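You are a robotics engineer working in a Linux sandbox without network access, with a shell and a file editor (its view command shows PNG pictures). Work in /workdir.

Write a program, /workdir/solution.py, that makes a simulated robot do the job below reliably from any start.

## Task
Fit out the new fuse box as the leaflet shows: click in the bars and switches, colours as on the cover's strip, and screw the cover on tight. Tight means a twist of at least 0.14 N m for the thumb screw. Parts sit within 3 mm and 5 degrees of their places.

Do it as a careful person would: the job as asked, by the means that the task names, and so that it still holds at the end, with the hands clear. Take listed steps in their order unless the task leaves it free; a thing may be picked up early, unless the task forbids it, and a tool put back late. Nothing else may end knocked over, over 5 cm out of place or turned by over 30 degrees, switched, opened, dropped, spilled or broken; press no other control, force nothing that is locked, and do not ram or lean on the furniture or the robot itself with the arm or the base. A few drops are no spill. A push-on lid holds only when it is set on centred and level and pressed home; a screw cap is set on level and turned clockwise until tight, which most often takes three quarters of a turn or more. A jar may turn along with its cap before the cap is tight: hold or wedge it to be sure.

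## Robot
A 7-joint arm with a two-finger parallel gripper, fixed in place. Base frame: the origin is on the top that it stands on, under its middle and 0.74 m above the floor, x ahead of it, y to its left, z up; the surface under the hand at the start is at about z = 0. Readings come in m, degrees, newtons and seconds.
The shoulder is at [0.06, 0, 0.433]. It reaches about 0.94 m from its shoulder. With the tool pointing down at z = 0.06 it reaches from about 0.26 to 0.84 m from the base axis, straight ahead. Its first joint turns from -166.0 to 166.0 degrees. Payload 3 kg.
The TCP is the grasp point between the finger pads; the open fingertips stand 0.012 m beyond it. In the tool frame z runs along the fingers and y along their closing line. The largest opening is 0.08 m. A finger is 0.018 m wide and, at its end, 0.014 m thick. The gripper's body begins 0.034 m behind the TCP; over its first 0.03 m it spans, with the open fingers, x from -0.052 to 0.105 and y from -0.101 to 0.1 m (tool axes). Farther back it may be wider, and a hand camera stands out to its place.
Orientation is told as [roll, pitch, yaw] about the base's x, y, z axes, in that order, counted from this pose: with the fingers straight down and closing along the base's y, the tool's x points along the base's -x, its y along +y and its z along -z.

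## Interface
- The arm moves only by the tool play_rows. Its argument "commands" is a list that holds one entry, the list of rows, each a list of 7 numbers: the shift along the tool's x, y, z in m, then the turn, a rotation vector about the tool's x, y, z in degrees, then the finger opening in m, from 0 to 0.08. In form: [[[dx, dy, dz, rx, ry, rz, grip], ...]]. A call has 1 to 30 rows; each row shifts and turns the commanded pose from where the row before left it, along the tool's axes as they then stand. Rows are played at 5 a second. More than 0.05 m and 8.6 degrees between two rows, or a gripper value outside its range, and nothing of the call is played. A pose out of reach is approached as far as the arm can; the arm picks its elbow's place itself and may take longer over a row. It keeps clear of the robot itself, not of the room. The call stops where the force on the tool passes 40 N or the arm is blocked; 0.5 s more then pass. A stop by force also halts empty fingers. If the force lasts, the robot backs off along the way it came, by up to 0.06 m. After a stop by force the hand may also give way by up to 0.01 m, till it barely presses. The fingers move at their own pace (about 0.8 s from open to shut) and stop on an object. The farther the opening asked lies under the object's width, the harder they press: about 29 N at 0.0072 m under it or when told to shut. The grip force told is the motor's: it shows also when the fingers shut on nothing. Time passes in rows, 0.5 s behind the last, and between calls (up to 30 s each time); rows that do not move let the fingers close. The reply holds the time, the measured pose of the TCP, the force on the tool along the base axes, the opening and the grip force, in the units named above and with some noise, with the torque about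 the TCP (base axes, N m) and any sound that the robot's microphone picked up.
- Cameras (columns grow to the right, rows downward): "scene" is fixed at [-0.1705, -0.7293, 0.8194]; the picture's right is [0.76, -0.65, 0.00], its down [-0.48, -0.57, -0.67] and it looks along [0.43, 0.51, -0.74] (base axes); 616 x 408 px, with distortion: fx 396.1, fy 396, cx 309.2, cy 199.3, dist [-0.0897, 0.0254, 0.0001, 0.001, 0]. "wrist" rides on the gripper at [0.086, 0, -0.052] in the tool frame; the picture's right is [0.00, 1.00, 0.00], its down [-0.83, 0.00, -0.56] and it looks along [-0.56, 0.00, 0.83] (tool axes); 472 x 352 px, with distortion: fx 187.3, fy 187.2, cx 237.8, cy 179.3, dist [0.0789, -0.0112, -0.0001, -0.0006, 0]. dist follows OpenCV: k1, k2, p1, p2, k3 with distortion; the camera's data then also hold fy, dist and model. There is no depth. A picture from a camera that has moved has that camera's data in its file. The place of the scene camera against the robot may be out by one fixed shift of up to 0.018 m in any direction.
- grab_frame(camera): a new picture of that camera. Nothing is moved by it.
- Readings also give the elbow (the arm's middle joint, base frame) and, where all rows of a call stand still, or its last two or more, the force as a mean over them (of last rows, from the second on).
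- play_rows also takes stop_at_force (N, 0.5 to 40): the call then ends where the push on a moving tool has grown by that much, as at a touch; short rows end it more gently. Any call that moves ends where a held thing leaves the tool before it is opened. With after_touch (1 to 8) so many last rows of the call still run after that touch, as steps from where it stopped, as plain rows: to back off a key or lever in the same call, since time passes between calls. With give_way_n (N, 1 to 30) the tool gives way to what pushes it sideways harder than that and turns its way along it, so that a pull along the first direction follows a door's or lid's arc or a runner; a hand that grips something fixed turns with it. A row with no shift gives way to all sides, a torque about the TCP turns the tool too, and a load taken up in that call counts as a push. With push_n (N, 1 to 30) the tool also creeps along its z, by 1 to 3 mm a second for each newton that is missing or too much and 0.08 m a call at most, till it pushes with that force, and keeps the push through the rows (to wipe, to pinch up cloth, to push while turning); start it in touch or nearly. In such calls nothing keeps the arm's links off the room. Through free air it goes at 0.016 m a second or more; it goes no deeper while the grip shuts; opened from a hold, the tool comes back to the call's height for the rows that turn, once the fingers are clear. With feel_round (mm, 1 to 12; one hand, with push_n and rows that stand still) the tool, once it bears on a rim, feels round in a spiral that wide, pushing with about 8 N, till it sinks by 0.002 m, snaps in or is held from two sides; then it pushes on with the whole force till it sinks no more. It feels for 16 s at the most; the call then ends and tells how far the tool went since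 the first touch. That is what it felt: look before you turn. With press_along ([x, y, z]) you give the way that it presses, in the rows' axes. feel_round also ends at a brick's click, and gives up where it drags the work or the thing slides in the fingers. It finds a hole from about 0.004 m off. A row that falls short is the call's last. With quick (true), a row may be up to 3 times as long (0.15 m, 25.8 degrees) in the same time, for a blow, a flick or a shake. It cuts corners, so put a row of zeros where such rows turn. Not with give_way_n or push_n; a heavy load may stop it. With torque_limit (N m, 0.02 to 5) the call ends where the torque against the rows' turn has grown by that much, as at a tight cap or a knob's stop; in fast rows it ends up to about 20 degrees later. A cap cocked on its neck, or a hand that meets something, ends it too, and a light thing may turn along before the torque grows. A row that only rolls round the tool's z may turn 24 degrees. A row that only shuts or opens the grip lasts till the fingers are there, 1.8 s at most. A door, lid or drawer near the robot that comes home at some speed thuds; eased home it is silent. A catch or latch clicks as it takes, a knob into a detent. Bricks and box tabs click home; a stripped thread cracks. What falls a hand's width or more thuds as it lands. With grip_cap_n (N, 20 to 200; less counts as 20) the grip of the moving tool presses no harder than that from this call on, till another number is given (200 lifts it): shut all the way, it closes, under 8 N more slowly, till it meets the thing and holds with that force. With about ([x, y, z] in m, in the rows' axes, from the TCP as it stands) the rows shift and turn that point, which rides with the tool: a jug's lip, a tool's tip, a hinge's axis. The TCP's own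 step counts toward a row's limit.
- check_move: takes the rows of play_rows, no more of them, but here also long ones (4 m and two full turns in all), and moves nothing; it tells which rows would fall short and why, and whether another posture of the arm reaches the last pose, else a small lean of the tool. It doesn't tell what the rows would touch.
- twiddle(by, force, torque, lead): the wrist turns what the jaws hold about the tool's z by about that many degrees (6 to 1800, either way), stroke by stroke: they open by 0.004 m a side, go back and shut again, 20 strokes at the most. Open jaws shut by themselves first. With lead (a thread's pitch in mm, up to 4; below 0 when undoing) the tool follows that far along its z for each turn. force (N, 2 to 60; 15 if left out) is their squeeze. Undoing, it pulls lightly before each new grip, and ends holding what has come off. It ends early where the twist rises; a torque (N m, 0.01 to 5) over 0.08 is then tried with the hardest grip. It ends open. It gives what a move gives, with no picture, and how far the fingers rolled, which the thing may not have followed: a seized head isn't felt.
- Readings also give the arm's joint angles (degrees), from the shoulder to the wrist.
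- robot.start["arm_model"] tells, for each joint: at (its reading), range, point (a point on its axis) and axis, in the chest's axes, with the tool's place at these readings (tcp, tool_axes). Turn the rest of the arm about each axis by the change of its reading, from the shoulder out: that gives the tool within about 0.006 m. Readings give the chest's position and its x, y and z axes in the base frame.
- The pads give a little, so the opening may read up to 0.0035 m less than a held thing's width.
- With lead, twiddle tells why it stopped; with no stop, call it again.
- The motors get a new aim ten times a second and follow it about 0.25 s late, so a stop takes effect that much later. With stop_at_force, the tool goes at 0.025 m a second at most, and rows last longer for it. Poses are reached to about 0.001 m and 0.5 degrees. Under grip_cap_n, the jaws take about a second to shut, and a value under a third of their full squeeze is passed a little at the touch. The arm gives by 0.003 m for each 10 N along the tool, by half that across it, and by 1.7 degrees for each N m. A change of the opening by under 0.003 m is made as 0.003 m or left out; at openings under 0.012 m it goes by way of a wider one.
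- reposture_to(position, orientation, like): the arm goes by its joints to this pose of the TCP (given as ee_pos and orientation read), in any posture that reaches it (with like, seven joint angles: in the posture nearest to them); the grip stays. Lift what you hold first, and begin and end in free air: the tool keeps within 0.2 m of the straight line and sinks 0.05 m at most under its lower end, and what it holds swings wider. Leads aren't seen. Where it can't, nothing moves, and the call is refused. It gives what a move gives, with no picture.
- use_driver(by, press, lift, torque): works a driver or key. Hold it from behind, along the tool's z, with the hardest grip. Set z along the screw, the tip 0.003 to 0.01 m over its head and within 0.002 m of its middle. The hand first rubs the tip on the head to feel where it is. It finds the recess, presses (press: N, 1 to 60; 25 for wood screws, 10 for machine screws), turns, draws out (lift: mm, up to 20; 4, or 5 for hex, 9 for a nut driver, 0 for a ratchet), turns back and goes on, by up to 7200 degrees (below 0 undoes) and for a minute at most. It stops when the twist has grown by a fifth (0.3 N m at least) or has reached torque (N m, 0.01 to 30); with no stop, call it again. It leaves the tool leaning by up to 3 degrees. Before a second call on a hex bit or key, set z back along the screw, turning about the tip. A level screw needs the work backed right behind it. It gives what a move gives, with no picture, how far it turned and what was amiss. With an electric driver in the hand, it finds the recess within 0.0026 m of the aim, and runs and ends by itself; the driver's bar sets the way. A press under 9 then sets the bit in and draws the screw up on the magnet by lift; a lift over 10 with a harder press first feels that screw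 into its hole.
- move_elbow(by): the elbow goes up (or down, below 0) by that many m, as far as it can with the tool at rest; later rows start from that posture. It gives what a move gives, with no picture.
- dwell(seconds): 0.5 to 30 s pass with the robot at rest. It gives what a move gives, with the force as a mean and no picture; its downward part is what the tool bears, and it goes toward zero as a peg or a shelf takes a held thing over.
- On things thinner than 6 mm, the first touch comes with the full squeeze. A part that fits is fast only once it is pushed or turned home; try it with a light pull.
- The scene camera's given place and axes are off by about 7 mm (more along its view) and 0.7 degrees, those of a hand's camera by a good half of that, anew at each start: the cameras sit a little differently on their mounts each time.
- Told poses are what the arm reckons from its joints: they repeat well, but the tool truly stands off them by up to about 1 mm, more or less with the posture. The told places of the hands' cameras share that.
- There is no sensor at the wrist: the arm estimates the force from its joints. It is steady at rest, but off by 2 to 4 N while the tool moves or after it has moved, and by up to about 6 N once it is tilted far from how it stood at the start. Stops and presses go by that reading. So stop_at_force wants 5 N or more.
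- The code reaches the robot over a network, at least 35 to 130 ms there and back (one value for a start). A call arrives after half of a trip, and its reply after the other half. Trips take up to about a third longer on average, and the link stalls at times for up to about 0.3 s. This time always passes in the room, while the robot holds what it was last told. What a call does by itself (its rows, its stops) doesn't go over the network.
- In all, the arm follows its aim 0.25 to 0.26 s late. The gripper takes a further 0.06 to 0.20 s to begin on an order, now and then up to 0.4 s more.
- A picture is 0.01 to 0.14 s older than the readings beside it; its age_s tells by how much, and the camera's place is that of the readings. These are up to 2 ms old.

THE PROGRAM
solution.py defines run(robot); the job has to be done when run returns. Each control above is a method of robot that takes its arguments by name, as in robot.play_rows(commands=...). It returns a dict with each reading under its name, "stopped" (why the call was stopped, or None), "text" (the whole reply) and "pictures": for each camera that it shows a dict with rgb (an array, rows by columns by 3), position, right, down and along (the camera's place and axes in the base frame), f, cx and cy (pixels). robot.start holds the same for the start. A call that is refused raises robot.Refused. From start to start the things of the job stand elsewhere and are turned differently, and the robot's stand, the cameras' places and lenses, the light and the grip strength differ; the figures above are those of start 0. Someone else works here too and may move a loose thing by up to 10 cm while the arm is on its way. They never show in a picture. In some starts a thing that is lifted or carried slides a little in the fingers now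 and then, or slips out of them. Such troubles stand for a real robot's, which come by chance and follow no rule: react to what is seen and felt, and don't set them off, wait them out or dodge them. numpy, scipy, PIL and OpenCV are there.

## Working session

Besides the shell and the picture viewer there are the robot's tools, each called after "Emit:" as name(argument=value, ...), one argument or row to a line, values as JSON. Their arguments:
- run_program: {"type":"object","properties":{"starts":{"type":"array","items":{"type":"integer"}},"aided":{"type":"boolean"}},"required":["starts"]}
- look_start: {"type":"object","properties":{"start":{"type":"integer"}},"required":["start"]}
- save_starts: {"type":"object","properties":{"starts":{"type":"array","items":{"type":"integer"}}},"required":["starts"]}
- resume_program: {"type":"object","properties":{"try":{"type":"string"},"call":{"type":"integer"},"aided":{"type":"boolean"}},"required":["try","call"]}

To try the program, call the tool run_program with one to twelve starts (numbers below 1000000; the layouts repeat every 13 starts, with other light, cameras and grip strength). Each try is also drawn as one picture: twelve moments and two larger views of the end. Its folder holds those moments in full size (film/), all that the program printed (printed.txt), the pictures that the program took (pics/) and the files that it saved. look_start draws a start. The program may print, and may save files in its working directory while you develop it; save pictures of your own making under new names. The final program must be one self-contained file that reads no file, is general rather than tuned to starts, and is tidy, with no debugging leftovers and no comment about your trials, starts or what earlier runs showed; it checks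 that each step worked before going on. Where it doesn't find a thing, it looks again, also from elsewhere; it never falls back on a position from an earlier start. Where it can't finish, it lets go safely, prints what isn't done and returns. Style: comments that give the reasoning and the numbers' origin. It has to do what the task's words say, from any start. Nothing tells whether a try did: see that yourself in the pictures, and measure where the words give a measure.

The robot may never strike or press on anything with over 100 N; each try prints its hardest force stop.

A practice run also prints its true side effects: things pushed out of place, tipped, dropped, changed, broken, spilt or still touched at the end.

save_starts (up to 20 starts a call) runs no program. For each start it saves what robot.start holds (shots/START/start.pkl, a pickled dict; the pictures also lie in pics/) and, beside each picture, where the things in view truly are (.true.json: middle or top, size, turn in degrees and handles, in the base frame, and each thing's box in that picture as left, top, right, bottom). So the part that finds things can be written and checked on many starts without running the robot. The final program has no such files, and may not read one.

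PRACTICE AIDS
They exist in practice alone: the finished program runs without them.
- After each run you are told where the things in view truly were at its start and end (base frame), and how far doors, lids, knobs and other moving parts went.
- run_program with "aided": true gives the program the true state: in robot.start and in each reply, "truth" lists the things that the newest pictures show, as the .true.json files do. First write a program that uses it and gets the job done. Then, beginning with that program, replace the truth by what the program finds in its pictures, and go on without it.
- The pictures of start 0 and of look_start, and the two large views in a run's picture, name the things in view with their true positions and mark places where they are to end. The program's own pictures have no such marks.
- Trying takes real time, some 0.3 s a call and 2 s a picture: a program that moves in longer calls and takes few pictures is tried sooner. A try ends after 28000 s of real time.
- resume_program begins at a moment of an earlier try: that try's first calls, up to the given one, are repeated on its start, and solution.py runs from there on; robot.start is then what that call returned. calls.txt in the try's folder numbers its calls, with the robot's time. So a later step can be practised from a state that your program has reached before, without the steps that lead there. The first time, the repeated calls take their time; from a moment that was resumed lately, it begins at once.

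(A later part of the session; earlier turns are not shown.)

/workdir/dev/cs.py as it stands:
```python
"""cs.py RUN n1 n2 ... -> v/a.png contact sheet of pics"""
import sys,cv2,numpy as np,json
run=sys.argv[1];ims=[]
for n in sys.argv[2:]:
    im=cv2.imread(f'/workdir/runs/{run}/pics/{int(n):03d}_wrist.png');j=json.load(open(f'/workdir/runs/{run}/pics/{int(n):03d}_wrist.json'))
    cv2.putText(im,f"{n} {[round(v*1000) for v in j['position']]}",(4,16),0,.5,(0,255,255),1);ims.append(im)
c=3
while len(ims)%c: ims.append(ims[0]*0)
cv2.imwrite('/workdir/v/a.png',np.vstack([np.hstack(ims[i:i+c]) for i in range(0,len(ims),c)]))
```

View /workdir/v/b.png

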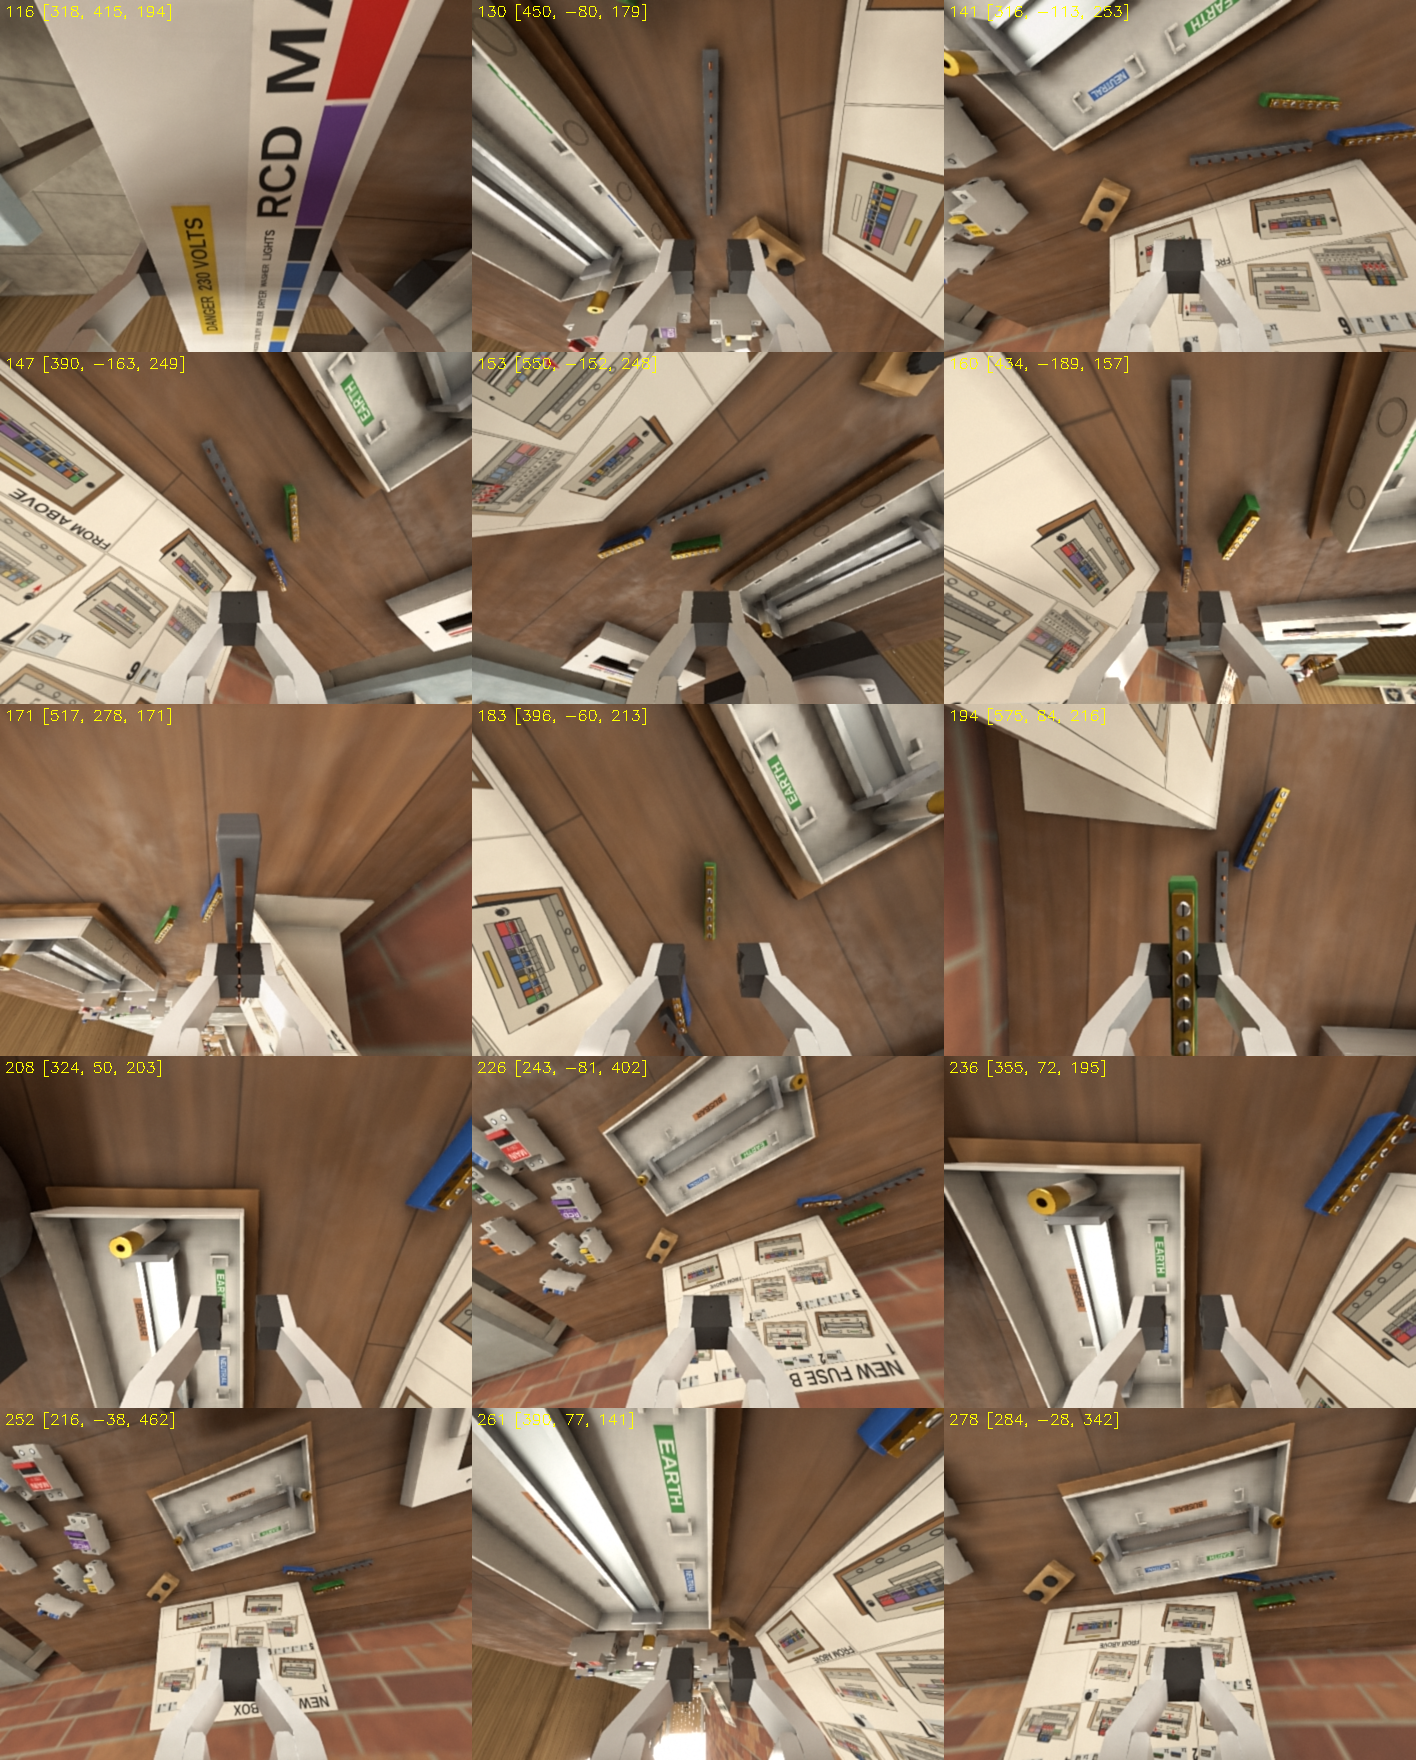

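View /workdir/v/a.png

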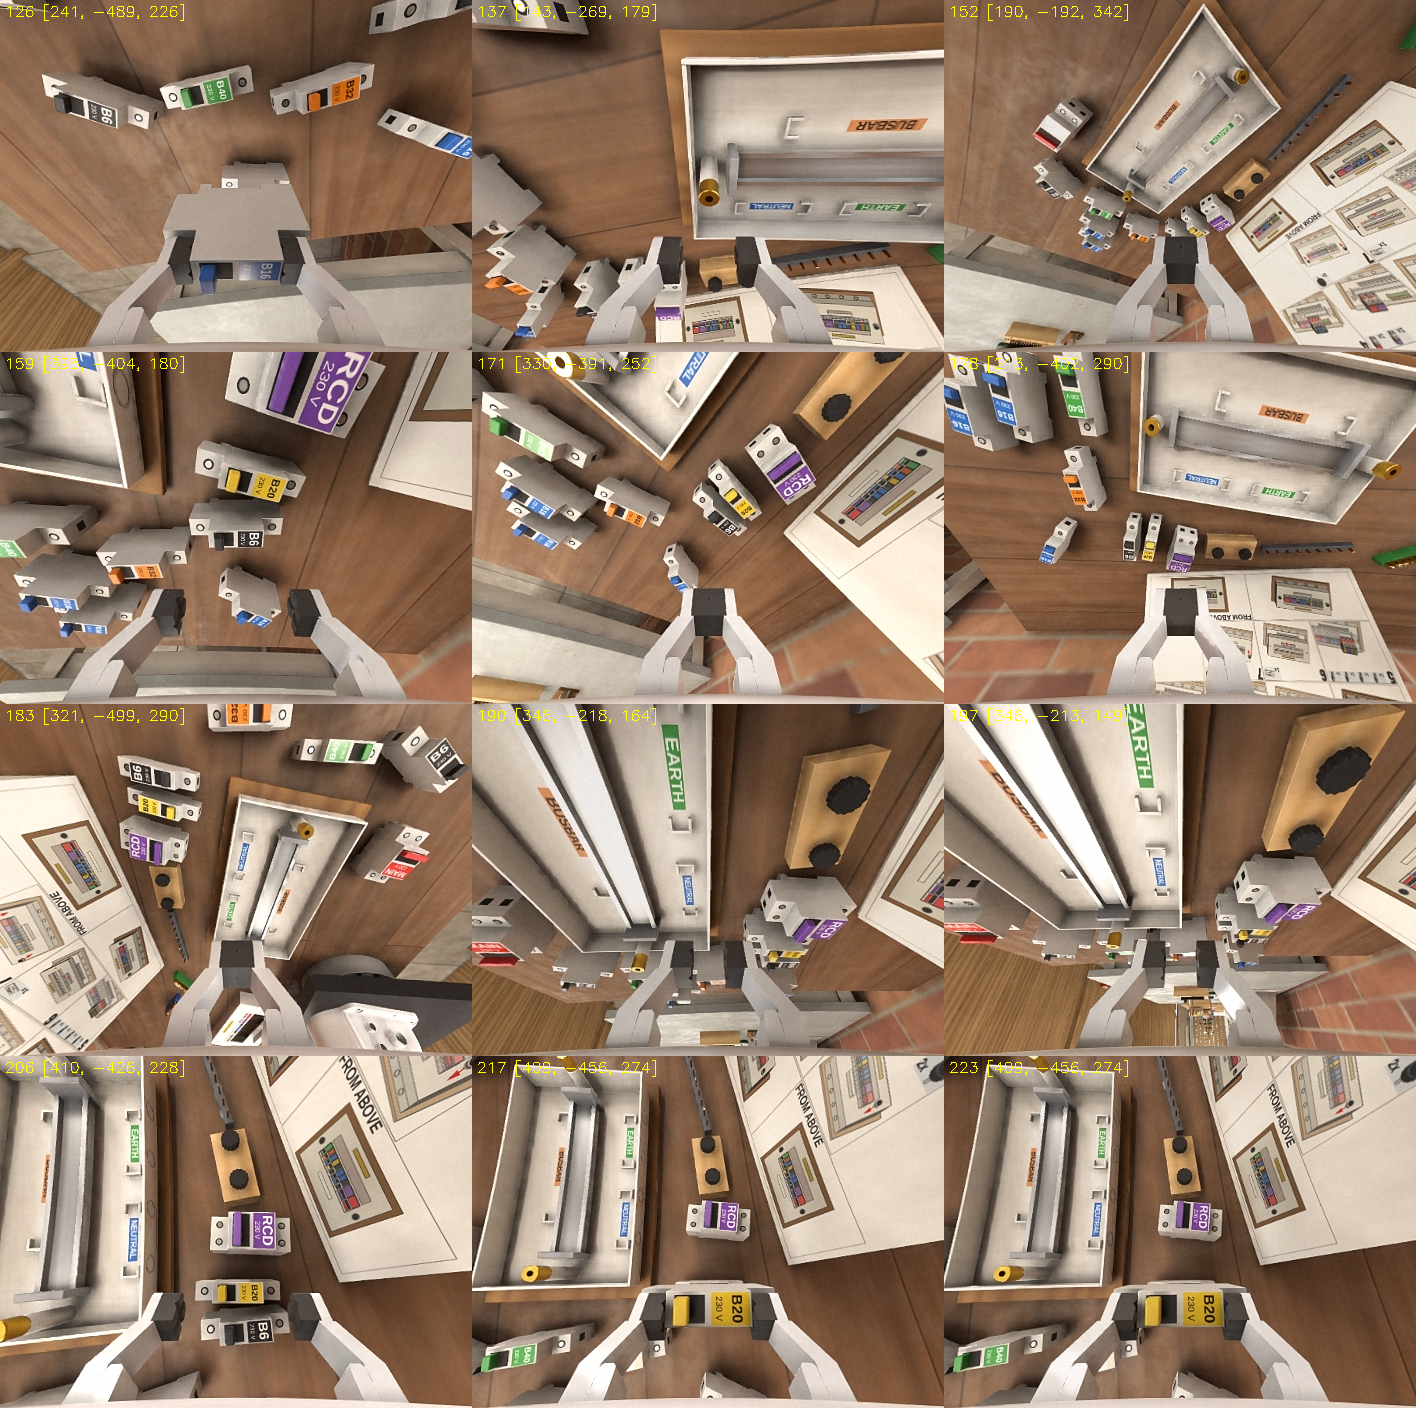

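```bash
cd /workdir; python dev/cs.py 039_start81 287 293 300 306 311 317 323 329 336; python dev/mk.py stop=11
```

```text
(no output)
```

View /workdir/v/a.png

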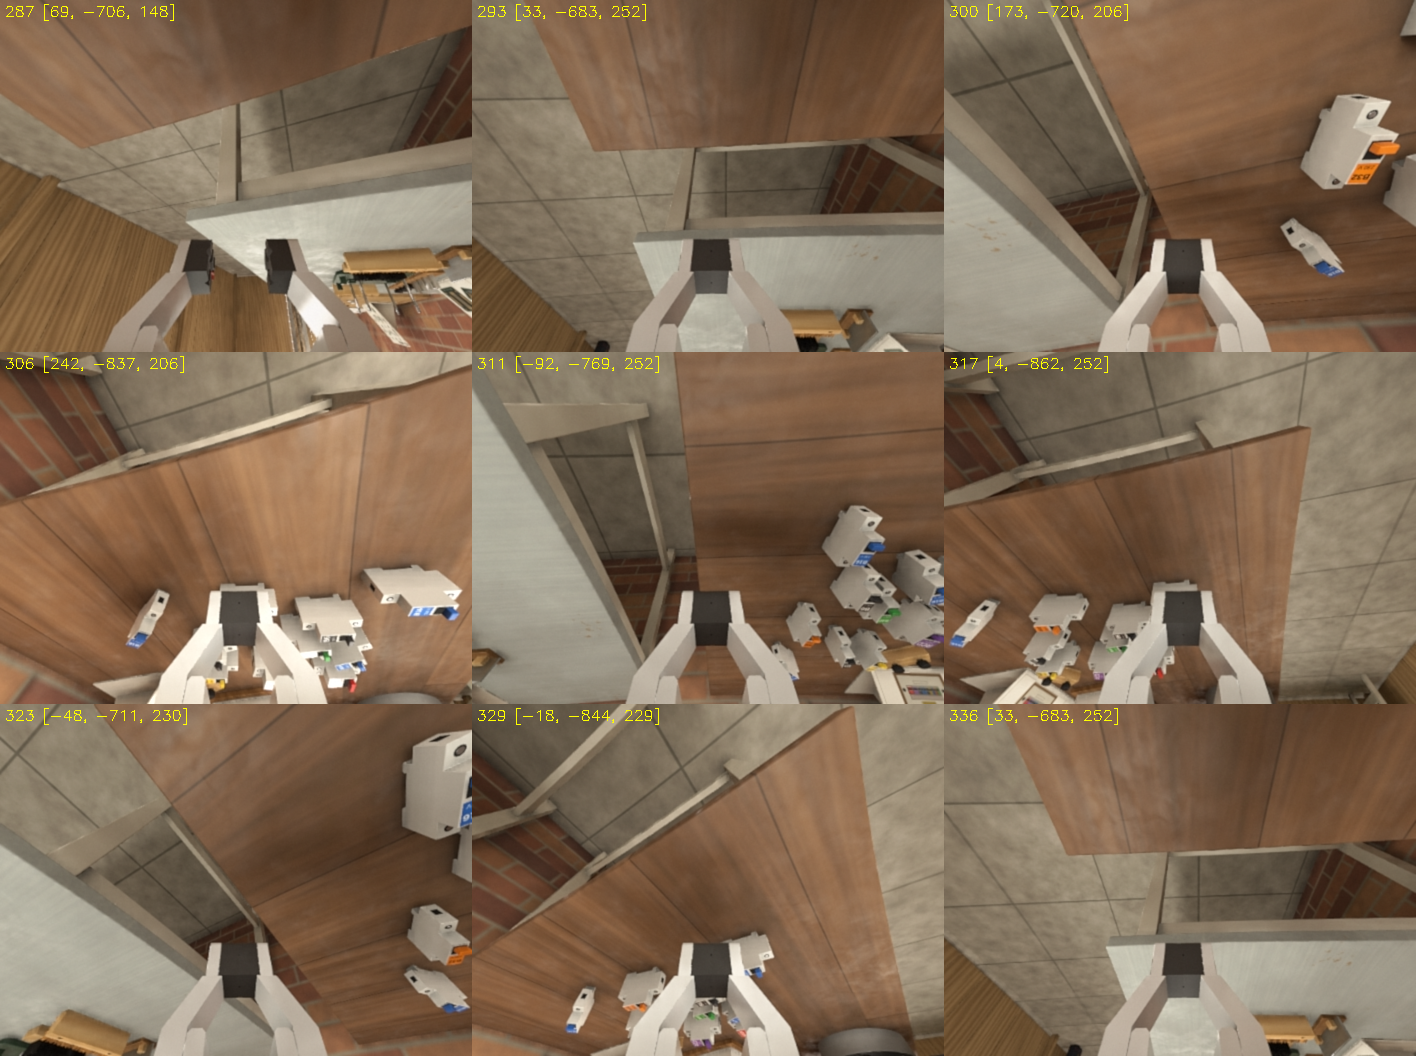

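Emit:
run_program(
  starts=[80,81,83],
)

```text
start 80: the program ran to its end; ended at 595 s after 345 calls; force stops 0; side effects: none; picture: runs/040_start80/film.png
truly, at the start (base frame, m): back box middle [0.536, 0.214, 0.038], turned -140.0 degrees; front cover middle [0.738, 0.525, 0.025], turned -114.0 degrees; busbar middle [0.663, 0.105, 0.012], turned -111.0 degrees; earth bar middle [0.776, 0.225, 0.015], turned -130.0 degrees; neutral bar middle [0.868, 0.227, 0.015], turned -134.0 degrees; mains isolator middle [0.362, 0.077, 0.035], turned -137.0 degrees; trip unit middle [0.435, -0.002, 0.035], turned -123.0 degrees; black circuit breaker middle [0.537, -0.122, 0.035], turned -162.0 degrees; blue circuit breaker middle [0.238, 0.093, 0.035], turned -118.0 degrees; blue circuit breaker middle [0.374, -0.249, 0.035], turned -110.0 degrees; black circuit breaker middle [0.277, -0.049, 0.035], turned -132.0 degrees; yellow circuit breaker middle [0.39, -0.099, 0.035], turned -144.0 degrees; blue circuit breaker middle [0.222, -0.124, 0.035], turned -105.0 degrees; orange circuit breaker middle [0.335, -0.135, 0.035], turned -139.0 degrees; green circuit breaker middle [0.323, -0.007, 0.035], turned -122.0 degrees; thumb screw middle [0.625, -0.032, 0.023], turned -140.0 degrees
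truly, at the end (base frame, m): back box middle [0.537, 0.21, 0.038], turned -140.0 degrees; front cover middle [0.738, 0.525, 0.025], turned -114.0 degrees; busbar middle [0.529, 0.248, 0.03], turned -140.0 degrees; earth bar middle [0.621, 0.203, 0.033], turned -140.0 degrees; neutral bar middle [0.529, 0.126, 0.033], turned -140.0 degrees; mains isolator middle [0.468, 0.153, 0.066], turned -140.0 degrees; trip unit middle [0.496, 0.176, 0.066], turned -140.0 degrees; black circuit breaker middle [0.516, 0.194, 0.066], turned -141.0 degrees; blue circuit breaker middle [0.544, 0.216, 0.066], turned -140.0 degrees; blue circuit breaker middle [0.53, 0.205, 0.066], turned -140.0 degrees; black circuit breaker middle [0.559, 0.229, 0.066], turned -140.0 degrees; yellow circuit breaker middle [0.39, -0.099, 0.035], turned -144.0 degrees; blue circuit breaker middle [0.222, -0.124, 0.035], turned -105.0 degrees; orange circuit breaker middle [0.335, -0.135, 0.035], turned -139.0 degrees; green circuit breaker middle [0.323, -0.007, 0.035], turned -122.0 degrees; thumb screw middle [0.625, -0.032, 0.023], turned -140.0 degrees
Not done: the yellow switch and all after it, because dev stop.

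start 81: the program ran to its end; ended at 1137 s after 469 calls; force stops 1, the hardest at 40 N; side effects: none; picture: runs/040_start81/film.png
truly, at the start (base frame, m): back box middle [0.253, -0.144, 0.038], turned -86.0 degrees; front cover middle [0.236, 0.234, 0.025], turned -75.0 degrees; busbar middle [0.427, -0.162, 0.012], turned -106.0 degrees; earth bar middle [0.421, -0.012, 0.015], turned -118.0 degrees; neutral bar middle [0.499, 0.062, 0.015], turned -108.0 degrees; mains isolator middle [0.172, -0.387, 0.035], turned -96.0 degrees; trip unit middle [0.284, -0.395, 0.035], turned -110.0 degrees; black circuit breaker middle [0.373, -0.502, 0.035], turned -83.0 degrees; blue circuit breaker middle [0.16, -0.452, 0.035], turned -72.0 degrees; blue circuit breaker middle [0.443, -0.604, 0.035], turned -51.0 degrees; black circuit breaker middle [0.179, -0.536, 0.035], turned -96.0 degrees; yellow circuit breaker middle [0.387, -0.445, 0.035], turned -107.0 degrees; blue circuit breaker middle [0.079, -0.578, 0.035], turned -96.0 degrees; orange circuit breaker middle [0.291, -0.594, 0.035], turned -102.0 degrees; green circuit breaker middle [0.21, -0.497, 0.035], turned -90.0 degrees; thumb screw middle [0.45, -0.295, 0.023], turned -57.0 degrees
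truly, at the end (base frame, m): back box middle [0.39, -0.046, 0.038], turned -86.0 degrees; front cover middle [0.237, 0.355, 0.025], turned 5.0 degrees; busbar middle [0.399, 0.229, 0.081], turned -27.0 degrees; earth bar middle [0.446, 0.018, 0.033], turned -86.0 degrees; neutral bar middle [0.454, -0.102, 0.033], turned -86.0 degrees; mains isolator middle [0.172, -0.387, 0.035], turned -96.0 degrees; trip unit middle [0.284, -0.395, 0.035], turned -110.0 degrees; black circuit breaker middle [0.373, -0.502, 0.035], turned -83.0 degrees; blue circuit breaker middle [0.16, -0.452, 0.035], turned -72.0 degrees; blue circuit breaker middle [0.443, -0.604, 0.035], turned -51.0 degrees; black circuit breaker middle [0.179, -0.536, 0.035], turned -96.0 degrees; yellow circuit breaker middle [0.387, -0.445, 0.035], turned -107.0 degrees; blue circuit breaker middle [0.079, -0.578, 0.035], turned -96.0 degrees; orange circuit breaker middle [0.291, -0.594, 0.035], turned -102.0 degrees; green circuit breaker middle [0.21, -0.497, 0.035], turned -90.0 degrees; thumb screw middle [0.45, -0.295, 0.023], turned -57.0 degrees
  return _methods._mean(a, axis=axis, dtype=dtype,
  ret = ret.dtype.type(ret / rcount)
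Not done: the busbar and all after it, because the busbar is nowhere to be seen.

start 83: the program ran to its end; ended at 864 s after 477 calls; force stops 1, the hardest at 40 N; side effects: none; picture: runs/040_start83/film.png
truly, at the start (base frame, m): back box middle [0.258, -0.158, 0.038], turned -103.0 degrees; front cover middle [0.242, 0.252, 0.025], turned -108.0 degrees; busbar middle [0.431, -0.155, 0.012], turned -84.0 degrees; earth bar middle [0.433, 0.02, 0.015], turned -59.0 degrees; neutral bar middle [0.479, 0.135, 0.015], turned -119.0 degrees; mains isolator middle [0.149, -0.389, 0.035], turned -108.0 degrees; trip unit middle [0.253, -0.392, 0.035], turned -90.0 degrees; black circuit breaker middle [0.399, -0.491, 0.035], turned -87.0 degrees; blue circuit breaker middle [0.222, -0.455, 0.035], turned -93.0 degrees; blue circuit breaker middle [0.422, -0.602, 0.035], turned -120.0 degrees; black circuit breaker middle [0.112, -0.501, 0.035], turned -122.0 degrees; yellow circuit breaker middle [0.408, -0.445, 0.035], turned -101.0 degrees; blue circuit breaker middle [0.236, -0.622, 0.035], turned -105.0 degrees; orange circuit breaker middle [0.31, -0.532, 0.035], turned -86.0 degrees; green circuit breaker middle [0.21, -0.508, 0.035], turned -91.0 degrees; thumb screw middle [0.433, -0.275, 0.023], turned -90.0 degrees
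truly, at the end (base frame, m): back box middle [0.266, -0.299, 0.038], turned -99.0 degrees; front cover middle [0.242, 0.252, 0.025], turned -108.0 degrees; busbar middle [0.235, -0.276, 0.03], turned -99.0 degrees; earth bar middle [0.335, -0.249, 0.033], turned -99.0 degrees; neutral bar middle [0.316, -0.367, 0.033], turned -99.0 degrees; mains isolator middle [0.252, -0.388, 0.066], turned -99.0 degrees; trip unit middle [0.257, -0.352, 0.066], turned -99.0 degrees; black circuit breaker middle [0.262, -0.326, 0.066], turned -99.0 degrees; blue circuit breaker middle [0.267, -0.29, 0.066], turned -98.0 degrees; blue circuit breaker middle [0.264, -0.308, 0.066], turned -99.0 degrees; black circuit breaker middle [0.27, -0.272, 0.066], turned -98.0 degrees; yellow circuit breaker middle [0.408, -0.445, 0.035], turned -101.0 degrees; blue circuit breaker middle [0.236, -0.622, 0.035], turned -105.0 degrees; orange circuit breaker middle [0.31, -0.532, 0.035], turned -86.0 degrees; green circuit breaker middle [0.21, -0.508, 0.035], turned -91.0 degrees; thumb screw middle [0.433, -0.275, 0.023], turned -90.0 degrees
Not done: the yellow switch and all after it, because dev stop.
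```

```bash
cd /workdir; grep -n TROUBLE runs/040_start8*/log.txt; grep -v "photo\|untwist\|refresh box" runs/040_start81/log.txt | cut -c1-190 | head -150
```

```text
runs/040_start81/log.txt:83: 114      TROUBLE the busbar has slipped
runs/040_start81/log.txt:102: 140    TROUBLE there is no way to move the busbar to a free spot
runs/040_start81/log.txt:119: 164    TROUBLE there is no way to move the busbar to a free spot
runs/040_start81/log.txt:182: 248    TROUBLE there is no way to move the busbar to a free spot
runs/040_start81/log.txt:291: 381    TROUBLE there is no way to move the busbar to a free spot
runs/040_start81/log.txt:309: 400    TROUBLE there is no way to move the busbar to a free spot
runs/040_start81/log.txt:366: 466      TROUBLE the fingers do not get round the busbar
runs/040_start81/log.txt:368: 467   TROUBLE the busbar is nowhere to be seen
runs/040_start83/log.txt:222: 288    TROUBLE the wide switch is not as it seemed
runs/040_start83/log.txt:262: 325    TROUBLE the wide switch has slipped
   0  === step 0 clock 0.0 cpu 0
   1  survey
  41   complete [box,cover,screw rack] [,,]
  69   fix [0.4 2.2 7.2 0.3 0.1 0.4] cpu 142
  69   box@[ 252.8 -143.6    0.    -0.     0.   -85.5] 
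  69   cover@[235.6 234.9  -0.    0.   -0.  -74.8] 
  69   leaflet@[ 536.6 -149.7    0.    46.5  -47.2  -81.6] 
  69   screw rack@[ 462.9 -315.2   -0.     0.    -0.   123.1] 
  69   breaker@[ 442.6 -603.2   -0.    -0.     0.   -51.7] blue
  69   wide switch@[ 283.7 -394.3   -0.     0.     0.  -109.4] purple
  69   breaker@[  78.7 -576.8   -0.    -0.     0.   -95.7] blue
  69   breaker@[ 159.8 -451.5   -0.    -0.    -0.   -71.7] blue
  69   busbar@[ 426.3 -161.9    0.     0.    -0.  -105.6] 
  69   earth bar@[ 420.9  -11.8    0.    -0.     0.  -117.8] 
  69   breaker@[ 373.  -501.1   -0.    -0.     0.   -82.6] black
  69   wide switch@[ 171.8 -386.2   -0.    -0.    -0.   -95.4] red
  69   breaker@[ 290.3 -592.8   -0.    -0.     0.  -102.7] orange
  69   breaker@[ 386.3 -443.5   -0.    -0.     0.  -106.7] yellow
  69   breaker@[ 209.4 -496.3   -0.    -0.     0.   -90.3] green
  69   neutral bar@[ 498.7   62.5    0.    -0.     0.  -108. ] 
  69   breaker@[ 179.4 -535.6   -0.    -0.    -0.   -96.4] black
  69   thumb screw@[ 476.5 -336.1    8.     0.    -0.   123.1] 
  69   thumb screw@[ 449.2 -294.2    8.     0.    -0.   123.1] 
  69  === step 1 clock 157.6 cpu 142
  70  read_cover
  70   complete [cover]
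  82   ['green', 'orange', 'blue', 'yellow', 'black', 'blue', 'blue', 'black', 'purple', 'red']
  82  === step 2 clock 178.6 cpu 142
  83  place_box
  83   make_way cover@[235.6 234.8  -0.    0.   -0.  -74.9] [396.7  68.3  45.   -0.    0.  -85.5] [box@[288.8 -90.7   0.   -0.    0.  -85.5],box@[324.7 -37.7   0.   -0.    0.  -85.5],box@[36
  83    shift_cover cover@[235.6 234.8  -0.    0.   -0.  -74.9] [396.7  68.3  45.   -0.    0.  -85.5] [box@[288.8 -90.7   0.   -0.    0.  -85.5],box@[324.7 -37.7   0.   -0.    0.  -85.5],box
  83     set_aside cover@[235.6 234.8  -0.    0.   -0.  -74.9] [396.7  68.3  45.   -0.    0.  -85.5] [box@[288.8 -90.7   0.   -0.    0.  -85.5],box@[324.7 -37.7   0.   -0.    0.  -85.5],box@
  83      grasp cover@[235.6 234.8  -0.    0.   -0.  -74.9] [[[  0.   54.2  28.  180.    0.    0. ],61.60,75.60],[[   0.    54.2   28.  -179.8   -0.     7.9],61.60,75.60],[[  0.   54.2  28. 
  90       > play_ro {'stop_at_force': 9} [287.6 249.5  27.1] F [-1.1, 0.8, -2.9] w 75.6   
  91       shut 61.6
  91       grip [ -0.2  54.   27.    0.   -0.1 179.9] w 61.6 q [47.1, 39.1, 1.2, 155.1, 3.4, -14.2, -60.4]
  91      put_down cover@[235.6 354.8   0.    0.    0.    4.5]
  96       hold True [0.75, 0.76, 0.2, 0.56, 0.6, 0.76] [   0.3   54.4   27.1    0.1    0.1 -179.9]
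  98       > play_ro {'stop_at_force': 9} [232.2 409.5  26.6] F [-1.8, 0.8, 1.3] w 61.6   
 100   make_way busbar@[ 426.3 -161.9    0.     0.    -0.  -105.6] [361.4  83.5  17.5  -0.    0.  -85.5] [box@[288.8 -90.7   0.   -0.    0.  -85.5],box@[324.7 -37.7   0.   -0.    0.  -85.5],
 100    set_aside busbar@[ 426.3 -161.9    0.     0.    -0.  -105.6] [361.4  83.5  17.5  -0.    0.  -85.5] [box@[288.8 -90.7   0.   -0.    0.  -85.5],box@[324.7 -37.7   0.   -0.    0.  -85.5
 100     grasp busbar@[ 426.3 -161.9    0.     0.    -0.  -105.6] [[[ -0.   0.  25.   0. 180.   0.],1.20,15.20],[[ -0.   0.  25. 180.   0.   0.],1.20,15.20],[[ -0.3   0.   27.    0.  175.   
 111      > play_ro {'stop_at_force': 9} [ 426.5 -162.5   25.1] F [-1.4, 0.1, -0.7] w 15.8   
 112      shut 1.1
 112      grip [ 0.1 -0.  25.2 -0.   0.1 -0.2] w 1.1 q [-23.6, 40.0, 1.3, 145.2, 8.3, -5.1, 75.1]
 112     put_down busbar@[ 486.3 -401.9    0.     0.     0.   -25.5]
 113      > play_ro {} [ 443.6 -169.7  159.7] F [-1.5, -0.3, 0.0] w 0.0 STOP stopped in row 5: the held thing left the tool; the commanded pose is now the measured one HEARD thud 
 114      TROUBLE the busbar has slipped
 115  find_again busbar@[ 443.6 -169.6  134.5   -0.1    0.1 -105.7]
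 120   pick_out busbar@[ 443.6 -169.6  134.5   -0.1    0.1 -105.7]  [ 443.6 -169.6    0. ]
 131    pin 12 [ 452.1 -170.     6.3] -> (array([ 452.2, -170.1,    6.3]), [-0.0, 1.0, -0.06], np.float64(4.6)) cpu 183
 131   found busbar@[ 441.4 -166.1    6.9   80.4   56.    52.7]
 131  place_box
 131   make_way busbar@[ 441.4 -166.1    6.9   80.4   56.    52.7] [360.1 103.2  17.5  -0.    0.  -85.5] [box@[288.8 -86.    0.   -0.    0.  -85.5],box@[324.3 -28.1   0.   -0.    0.  -85.5],
 131    set_aside busbar@[ 441.4 -166.1    6.9   80.4   56.    52.7] [360.1 103.2  17.5  -0.    0.  -85.5] [box@[288.8 -86.    0.   -0.    0.  -85.5],box@[324.3 -28.1   0.   -0.    0.  -85.5
 131    nudge busbar@[ 441.4 -166.1    6.9   80.4   56.    52.7]
 137     > play_ro {'stop_at_force': 9} [ 452.1 -169.8   27.2] F [0.3, 0.0, -1.4] w 0.0   
 138     > play_ro {'stop_at_force': 7} [ 452.2 -169.9   24.4] F [0.3, -0.7, -1.7] w 0.0 STOP stopped in row 6: the force on the tool changed by as much as was asked; the commanded pose now 
 139     > play_ro {'push_n': 7} [ 452.3 -169.9   24.3] F [-2.5, 0.4, 7.5] w 0.0   
 140     > play_ro {'push_n': 7} [ 471.4 -171.    24.4] F [-4.3, -2.2, 9.3] w 0.0   
 140    TROUBLE there is no way to move the busbar to a free spot
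 141  find_again busbar@[ 461.4 -166.1    6.9   80.4   56.    52.7]
 146   pick_out busbar@[ 461.4 -166.1    6.9   80.4   56.    52.7]  [ 472.2 -170.1    0. ]
 156    pin 12 [ 470.6 -170.7    6.4] -> (array([ 470.6, -170.7,    6.4]), [-0.01, 1.0, -0.08], np.float64(4.8)) cpu 218
 156   found busbar@[ 459.9 -166.7    7.3   81.3   56.9   52.1]
 156  place_box
 156   make_way busbar@[ 459.9 -166.7    7.3   81.3   56.9   52.1] [360.5 103.   17.5  -0.    0.  -85.6] [box@[288.9 -86.1   0.   -0.    0.  -85.6],box@[324.5 -28.2   0.   -0.    0.  -85.6],
 156    set_aside busbar@[ 459.9 -166.7    7.3   81.3   56.9   52.1] [360.5 103.   17.5  -0.    0.  -85.6] [box@[288.9 -86.1   0.   -0.    0.  -85.6],box@[324.5 -28.2   0.   -0.    0.  -85.6
 156    nudge busbar@[ 459.9 -166.7    7.3   81.3   56.9   52.1]
 161     > play_ro {'stop_at_force': 9} [ 471.5 -170.1   26.7] F [-0.1, 0.7, -1.6] w 0.0   
 162     > play_ro {'stop_at_force': 7} [ 471.8 -170.5   24.4] F [-1.3, 1.0, 0.0] w 0.0 STOP stopped in row 5: the force on the tool changed by as much as was asked; the commanded pose now l
 163     > play_ro {'push_n': 7} [ 471.8 -170.4   24.3] F [-3.3, 1.9, 5.2] w 0.0   
 164     > play_ro {'push_n': 7} [ 492.1 -171.    24.3] F [-3.9, -0.5, 7.8] w 0.0   
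 164    TROUBLE there is no way to move the busbar to a free spot
 165  find_again busbar@[ 479.9 -166.7    7.3   81.3   56.9   52.1]
 170   pick_out busbar@[ 479.9 -166.7    7.3   81.3   56.9   52.1]  [ 490.6 -170.7    0. ]
 180    pin 12 [ 491.1 -171.3    6.3] -> (array([ 491.4, -171.4,    6. ]), [-0.0, 1.0, -0.0], np.float64(4.6)) cpu 253
 180   found busbar@[ 480.5 -167.7    6.    77.2   55.1   55.1]
 180  place_box
 180   make_way neutral bar@[ 498.7   62.5    0.    -0.     0.  -108. ] [460.3  32.6  17.5  -0.    0.  -85.6] [box@[289.  -86.    0.   -0.    0.  -85.6],box@[324.6 -28.    0.   -0.    0.  -8
 180    set_aside neutral bar@[ 498.7   62.5    0.    -0.     0.  -108. ] [460.3  32.6  17.5  -0.    0.  -85.6] [box@[289.  -86.    0.   -0.    0.  -85.6],box@[324.6 -28.    0.   -0.    0.  
 180     grasp neutral bar@[ 498.7   62.5    0.    -0.     0.  -108. ] [[[  -0.    -0.    35.  -127.3  127.3    0. ],74,80],[[  -0.    -0.2   35.  -124.7  124.7    5.4],74,80],[[   0.     0.
 187      > play_ro {'stop_at_force': 9} [500.3  62.6  35.5] F [-1.7, 0.2, -1.3] w 79.9   
 188      shut 73.1
 188      grip [-1.2  0.4 35.8  0.2 -0.  90. ] w 73.1 q [8.8, 39.5, 0.0, 139.2, 3.3, 1.2, 23.6]
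 188     put_down neutral bar@[528.7 122.5   0.    0.    0.  -85.6]
 193      hold True [0.84, 0.85, 0.35, 0.84, 0.84, 0.84] [ 0.3  0.1 35.8  0.2 -0.  90. ]
 195      > play_ro {'stop_at_force': 9} [529.2 122.1  35.8] F [0.2, 1.1, 0.0] w 73.1 STOP stopped in row 30: the force on the tool changed by as much as was asked; the commanded pose now li
 197   make_way earth bar@[ 421.6  -12.7    0.    -0.     0.  -117.9] [451.1 152.3  17.5  -0.    0.  -85.6] [box@[289.  -86.    0.   -0.    0.  -85.6],box@[324.6 -28.    0.   -0.    0.  -85.
 197    set_aside earth bar@[ 421.6  -12.7    0.    -0.     0.  -117.9] [451.1 152.3  17.5  -0.    0.  -85.6] [box@[289.  -86.    0.   -0.    0.  -85.6],box@[324.6 -28.    0.   -0.    0.  -8
 197     grasp earth bar@[ 421.6  -12.7    0.    -0.     0.  -117.9] [[[ -2.7   0.   17.5 177.3   0.   31.3],12,26],[[  -0.    -0.    35.  -127.3  127.3    0. ],74,80],[[  -0.    -0.2   35. 
 205      > play_ro {'stop_at_force': 9} [422.6  -8.5  16.2] F [-1.6, 1.1, 0.2] w 25.9   
 206      shut 11.9
 206      grip [  -3.3   -0.3   16.3   31.2    0.  -177.2] w 11.9 q [22.6, 41.5, -18.3, 143.7, -27.9, 9.0, -26.7]
 206     put_down earth bar@[571.6 167.3   0.    0.    0.  -85.6]
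 213      hold True [0.98, 0.98, 0.71, 0.94, 0.93, 0.99] [  -3.7   -0.1   16.2   31.2   -0.  -176.9]
 215      > play_ro {'stop_at_force': 9} [570.8 170.9  16.4] F [-0.3, 2.1, -0.9] w 11.9   
 217   drag box@[ 252.9 -143.8    0.    -0.     0.   -85.4] [142.5 231.7   0. ]
 217    grasp box@[ 252.9 -143.8    0.    -0.     0.   -85.4]  
 227     > play_ro {'stop_at_force': 9} [327.  -17.1  41.4] F [-0.7, -1.6, -0.9] w 16.9   
 228     shut 2.9
 228     grip [-119.8   83.9   41.3   23.6   -0.   178.3] w 2.9 q [-48.2, 43.2, 36.1, 162.0, 38.3, -16.3, -150.0]
 230    > play_ro {'stop_at_force': 30} [385.9  81.1  48.1] F [-0.4, 2.5, -8.0] w 2.9 STOP stopped in row 13: the force on the tool changed by as much as was asked; the commanded pose now li
 231    SHORT [ 385.9   81.1   44.1 -124.   114.8   16.4] [ 386.4   80.7   48.1 -123.8  114.9   16.3] [-27.7, 42.3, 37.4, 154.0, 44.9, -12.9, -136.6] clock: 531.0 ee_pos: [0.3864, 0.0807, 0.
 233    SHORT [ 386.4   80.8  129.  -123.8  114.9   16.3] [ 385.2   80.   122.7 -123.9  114.9   16.2] [-28.6, 21.1, 41.9, 161.2, 47.1, 1.3, -130.2] clock: 534.6 ee_pos: [0.3852, 0.08, 0.1227
 233    find_again box@[312.  -45.2   6.7   0.1  -0.1 -85.6]
 239     found box@[312.8 -51.7   0.    0.   -0.  -85.7]
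 239   merit -47 box@[312.8 -51.7   0.    0.   -0.  -85.7]
 240  place_box
 240   make_way busbar@[ 480.2 -167.3    6.    77.2   55.1   55.1] [357.3 -30.3  17.5   0.   -0.  -85.7] [box@[332.8 -50.2   0.    0.   -0.  -85.7],box@[352.7 -48.7   0.    0.   -0.  -85.7],
 240    set_aside busbar@[ 480.2 -167.3    6.    77.2   55.1   55.1] [357.3 -30.3  17.5   0.   -0.  -85.7] [box@[332.8 -50.2   0.    0.   -0.  -85.7],box@[352.7 -48.7   0.    0.   -0.  -85.7
 240    nudge busbar@[ 480.2 -167.3    6.    77.2   55.1   55.1]
 245     > play_ro {'stop_at_force': 9} [ 491.1 -171.    26.4] F [-1.9, 1.4, 2.4] w 0.0   
 246     > play_ro {'stop_at_force': 7} [ 491.  -171.    24.6] F [-1.9, 1.2, 1.1] w 0.0 STOP stopped in row 6: the force on the tool changed by as much as was asked; the commanded pose now l
 247     > play_ro {'push_n': 7} [ 491.3 -171.    24.5] F [-4.1, 1.9, 6.8] w 0.0   
 248     > play_ro {'push_n': 7} [ 485.3 -160.5   24.6] F [-0.1, 2.1, -0.1] w 0.0 STOP stopped in row 5: the force on the tool passed its limit at 40 N (the readings are from after the stop)
 248    TROUBLE there is no way to move the busbar to a free spot
 249  find_again busbar@[ 470.2 -150.     6.    77.2   55.1   55.1]
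 254   pick_out busbar@[ 470.2 -150.     6.    77.2   55.1   55.1]  [ 481.1 -153.7    0. ]
 264    pin 10 [ 485.5 -161.1    6.2] -> (array([ 485.7, -161.2,    6. ]), [-0.0, 1.0, -0.0], np.float64(4.5)) cpu 296
 264   found busbar@[ 474.8 -157.4    6.    77.3   55.    55. ]
 264  place_box
 264   make_way busbar@[ 474.8 -157.4    6.    77.3   55.    55. ] [357.8 -29.9  17.5   0.    0.  -85.6] [box@[333.2 -49.8  -0.    0.    0.  -85.6],box@[353.2 -48.3  -0.    0.    0.  -85.6],
 264    set_aside busbar@[ 474.8 -157.4    6.    77.3   55.    55. ] [357.8 -29.9  17.5   0.    0.  -85.6] [box@[333.2 -49.8  -0.    0.    0.  -85.6],box@[353.2 -48.3  -0.    0.    0.  -85.6
 264     grasp busbar@[ 474.8 -157.4    6.    77.3   55.    55. ] [[[-72.    8.   11.5  90.    0.    0. ],23,45],[[ -72.     8.    11.5    0.  -127.3  127.3],23,45],[[ -72.    11.    11.5  -
 273      > play_ro {'stop_at_force': 9} [ 462.8 -229.3   14. ] F [-1.2, -0.5, 0.0] w 45.4   
 274      shut 23.0
 274      grip [ -72.2    7.9   11.5   -0.3 -126.9 -127.2] w 23.0 q [-27.9, 44.2, -0.3, 133.6, 7.8, 2.3, 90.7]
 274     put_down busbar@[428.6 209.9   6.   89.5 -11.5 -11.5]
 282      hold False [0.37, 0.38, 0.41, 0.25, 0.41, 0.11, 0.11, 0.24] [ -72.2    7.9   11.5   -0.3 -126.9 -127.2]
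 284      > play_ro {'stop_at_force': 9} [356.3 217.1  14.1] F [0.3, 0.4, 1.4] w 22.0 STOP stopped in row 30: the force on the tool changed by as much as was asked; the commanded pose now li
 286   drag box@[312.7 -51.9  -0.   -0.    0.  -85.7] [79.8  6.1  0. ]
 286    grasp box@[312.7 -51.9  -0.   -0.    0.  -85.7]  
 294     refresh thumb screw True [(0.72, 18)] moved [ 2.5 -0.6 -0.  -0.   0.  -0. ]
 296     > play_ro {'stop_at_force': 9} [395.3 -41.9  48.5] F [-0.8, 2.0, -0.9] w 17.3   
 297     shut 2.9
 297     grip [ -4.5  83.2  48.6   0.  -24.9  -0. ] w 2.9 q [46.4, 45.6, -24.6, 154.2, 38.6, -8.9, 75.0]
 299    > play_ro {'stop_at_force': 30} [474.  -36.4  49.7] F [-7.3, 3.0, -3.0] w 2.9   
 302    find_again box@[391.6 -47.1   1.2  -0.2  -0.  -85.8]
 311     found box@[391.3 -45.9   0.    0.   -0.  -85.9]
 311   merit 16 box@[391.3 -45.9   0.    0.   -0.  -85.9]
 312  find_again busbar@[428.6 209.9   6.   89.5 -11.5 -11.5]
 318   pick_out busbar@[428.6 209.9   6.   89.5 -11.5 -11.5]  [425.7 198.8   0. ]
 329    pin 8 [305.5 268.9  22.6] -> (array([307.1, 273.9,  11.5]), [0.0, 0.0, -1.0], 0.0) cpu 337
 329   found busbar@[ 307.1  273.9   23.     7.1 -179.9   -0. ]
 329  place_box
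 329   merit 16 box@[391.6 -45.9  -0.   -0.   -0.  -85.8]
 329  === step 3 clock 757.3 cpu 337
 330  fit_bar neutral bar
 330   complete [neutral bar]
```

```bash
cd /workdir; grep -v "photo\|untwist\|refresh box" runs/040_start81/log.txt | cut -c1-170 | sed -n '175,230p'; paste <(grep grab runs/040_start81/calls.txt | awk '{printf "%s\n", $1}') <(ls runs/040_start81/pics | grep wrist.json | tail -n +2| cut -c1-3) | awk '{printf "%s=%s ",$1,$2}'; cat dev/mov.py; ls dev | tr '\n' ' '
```

```text
 376    > play_ro {'push_n': 8, 'feel_round': 2} [446.1  16.8  42.3] F [2.0, -1.7, 4.5] w 11.2   orientation: [0.1, -0.2, -87.1] | ft_torque: [0.06, -0.18, 0.18] | the to
 377    > play_ro {'push_n': 18} [445.9  17.4  41.2] F [-3.0, 0.7, 16.6] w 11.2  HEARD snap 
 378    > play_ro {'push_n': 2} [445.8  17.4  41.2] F [1.0, 0.9, 2.4] w 11.2   
 378    clicked [-59.6  59.4  17.7   0.3  -0.1  -0.5]
 380  === step 5 clock 868.3 cpu 339
 381  fit_bar busbar
 381   complete [busbar]
 381   grasp busbar@[ 307.1  273.9   23.     7.1 -179.9   -0. ]   
 381    NO REACH
 381   make_way busbar@[ 307.1  273.9   23.     7.1 -179.9   -0. ] [355.8 -31.2  17.5  -0.    0.  -86.1]
 381    set_aside busbar@[ 307.1  273.9   23.     7.1 -179.9   -0. ] [355.8 -31.2  17.5  -0.    0.  -86.1] []
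 381    nudge busbar@[ 307.1  273.9   23.     7.1 -179.9   -0. ]
 381    TROUBLE there is no way to move the busbar to a free spot
 382  find_again busbar@[ 307.1  273.9   23.     7.1 -179.9   -0. ]
 389   pick_out busbar@[ 307.1  273.9   23.     7.1 -179.9   -0. ]  [307.1 273.9   0. ]
 400    pin 5 [197.5 265.2  20.8] -> (array([225.5, 271.2,  11.5]), [0.0, -0.0, -1.0], 0.0) cpu 380
 400   found busbar@[225.5 271.2  23.   -8.5 179.8  -0. ]
 400  fit_bar busbar
 400   complete [busbar]
 400   grasp busbar@[225.5 271.2  23.   -8.5 179.8  -0. ]   
 400    NO REACH
 400   make_way busbar@[225.5 271.2  23.   -8.5 179.8  -0. ] [355.8 -31.2  17.5  -0.    0.  -86.1]
 400    set_aside busbar@[225.5 271.2  23.   -8.5 179.8  -0. ] [355.8 -31.2  17.5  -0.    0.  -86.1] []
 400    nudge busbar@[225.5 271.2  23.   -8.5 179.8  -0. ]
 400    TROUBLE there is no way to move the busbar to a free spot
 401  find_again busbar@[225.5 271.2  23.   -8.5 179.8  -0. ]
 406   pick_out busbar@[225.5 271.2  23.   -8.5 179.8  -0. ]  [225.5 271.2   0. ]
 416    pin 12 [430.2 206.2   0.5] -> (array([429.3, 199.7,   6. ]), [0.0, 1.0, -0.0], np.float64(4.5)) cpu 422
 416   found busbar@[431.9 210.9   6.   89.6 -10.4 -10.4]
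 416  fit_bar busbar
 416   complete [busbar]
 416   grasp busbar@[431.9 210.9   6.   89.6 -10.4 -10.4]   
 416    NO REACH
 416   make_way busbar@[431.9 210.9   6.   89.6 -10.4 -10.4] [355.8 -31.2  17.5  -0.    0.  -86.1]
 416    set_aside busbar@[431.9 210.9   6.   89.6 -10.4 -10.4] [355.8 -31.2  17.5  -0.    0.  -86.1] []
 416     grasp busbar@[431.9 210.9   6.   89.6 -10.4 -10.4] [[[36.   8.  11.5 90.   0.   0. ],23,37],[[  36.     8.    11.5    0.  -127.3  127.3],23,37],[[72.   8.  11.5 
 423      > play_ro {'stop_at_force': 9} [464.1 190.9  13.9] F [0.4, 0.8, -1.4] w 37.1   
 424      shut 22.0
 424      grip [  36.1    8.    11.     0.1 -126.9 -127.4] w 22.0 q [24.5, 43.6, 0.0, 136.7, -4.0, -0.6, -138.3]
 424     put_down busbar@[401.1 241.    6.   89.8  -7.3  -7.3]
 429      hold True [0.62, 0.48, 0.38, 0.43, 0.59, 0.58] [  36.2    8.    10.5   -0.2 -126.8 -127.2]
 431      > play_ro {'stop_at_force': 9} [435.5 224.9  14. ] F [-0.2, 0.4, -0.7] w 22.0   
 434  fit_bar busbar
 434   complete [busbar]
 434   grasp busbar@[401.1 241.    6.   89.8  -7.3  -7.3]   
 434    NO REACH
 434   make_way busbar@[401.1 241.    6.   89.8  -7.3  -7.3] [353.7 -31.1  17.5  -0.    0.  -86. ]
 434    set_aside busbar@[401.1 241.    6.   89.8  -7.3  -7.3] [353.7 -31.1  17.5  -0.    0.  -86. ] []
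 434     grasp busbar@[401.1 241.    6.   89.8  -7.3  -7.3] [[[  -0.    11.    11.5  -37.9 -104.1  104.1],23,37]] 
 442      > play_ro {'stop_at_force': 9} [399.2 230.   17.4] F [-1.6, 0.1, -0.3] w 37.1   
 443      shut 22.0
 443      grip [ -0.3  11.3  11.4 -86.1  31.1 -31.3] w 22.0 q [15.6, 47.5, 10.0, 121.2, 18.5, 47.5, 17.1]
 443     put_down busbar@[394.2 219.3  81.  -87.9 -55.  -87.9]
 450      hold True [0.82, 0.82, 0.36, 0.79, 0.77, 0.79] [ -0.9  11.7  10.7 -86.1  31.3 -31.2]
 452      > play_ro {'stop_at_force': 9} [410.  224.   80.4] F [-2.5, -1.1, -0.3] w 22.0 STOP stopped in row 30: the force on the tool changed by as much as was asked; th
 455  fit_bar busbar
3=003 5=005 7=008 9=010 11=013 13=015 15=017 17=019 19=022 25=030 30=036 35=042 41=050 46=056 51=062 57=070 63=077 69=084 76=092 82=099 88=106 96=115 109=130 120=142 125=148 131=154 146=171 151=177 156=182 170=198 175=204 180=209 185=215 193=223 203=234 213=245 225=257 239=272 254=288 259=294 264=299 271=307 282=319 294=331 311=349 318=356 323=362 329=368 336=375 344=384 347=387 359=399 367=408 370=411 389=431 394=436 400=442 406=449 411=454 416=459 421=465 429=473 440=484 450=495 462=507 """mov.py RUN:call[r] ... overlays from several runs"""
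from lib import *
ims=[];nm=[]
for a in sys.argv[1:]:
    r,c=a.split(':');run=glob.glob(f'/workdir/runs/{r if "_" in r else "029_start"+r}')[0];raw=c.endswith('r');c=int(c.rstrip('r'))
    f=min(glob.glob(run+'/p[0-9]*.pkl'),key=lambda f:abs(int(f[-8:-4])-c));ph,b=state(f)
    th=[t for t in b.things if not t.lost and t.name!='leaflet' and ph.inside(ph.project(carry(t.pose,t.shape.points[::20]))).any()]
    ims.append(draw(ph,[] if raw else th,sc=2 if len(sys.argv)<4 else 1.25));nm.append(r[-2:]+':'+f[-8:-4])
show(ims,2 if len(ims)<5 else 3,1,nm)
base.py boxpar.pkl c1.py c2.py c3.py cases.py cs.py drops.py e1.py e2.py e3.py e4.py e5.py e6.py e7.py e8.py e9.py e_.py ed.py fits010.pkl fix11.npy h11.npy h11b.npy hook.py ideal.py kin.py leaf.pkl leaf0.npy leaf1.npy leaf10.npy leaf11.npy leaf12.npy leaf2.npy leaf3.npy leaf4.npy leaf5.npy leaf6.npy leaf7.npy leaf8.npy leaf9.npy lg lh lib.py lq map.py mk.py mov.py ov.py sheet.py slid.py t1.py t10.py t11.py t12.py t13.py t14.py t15.py t16.py t17.py t18.py t19.py t2.py t20.py t21.py t22.py t23.py t24.py t3.py t30.py t31.py t32.py t33.py t34.py t4.py t40.py t41.py t42.py t43.py t44.py t45.py t46.py t47.py t5.py t50.py t51.py t52.py t53.py t54.py t55.py t56.py t57.py t58.py t59.py t6.py t7.py t8.py t9.py vis0.py x1.py x_sits.py 
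```

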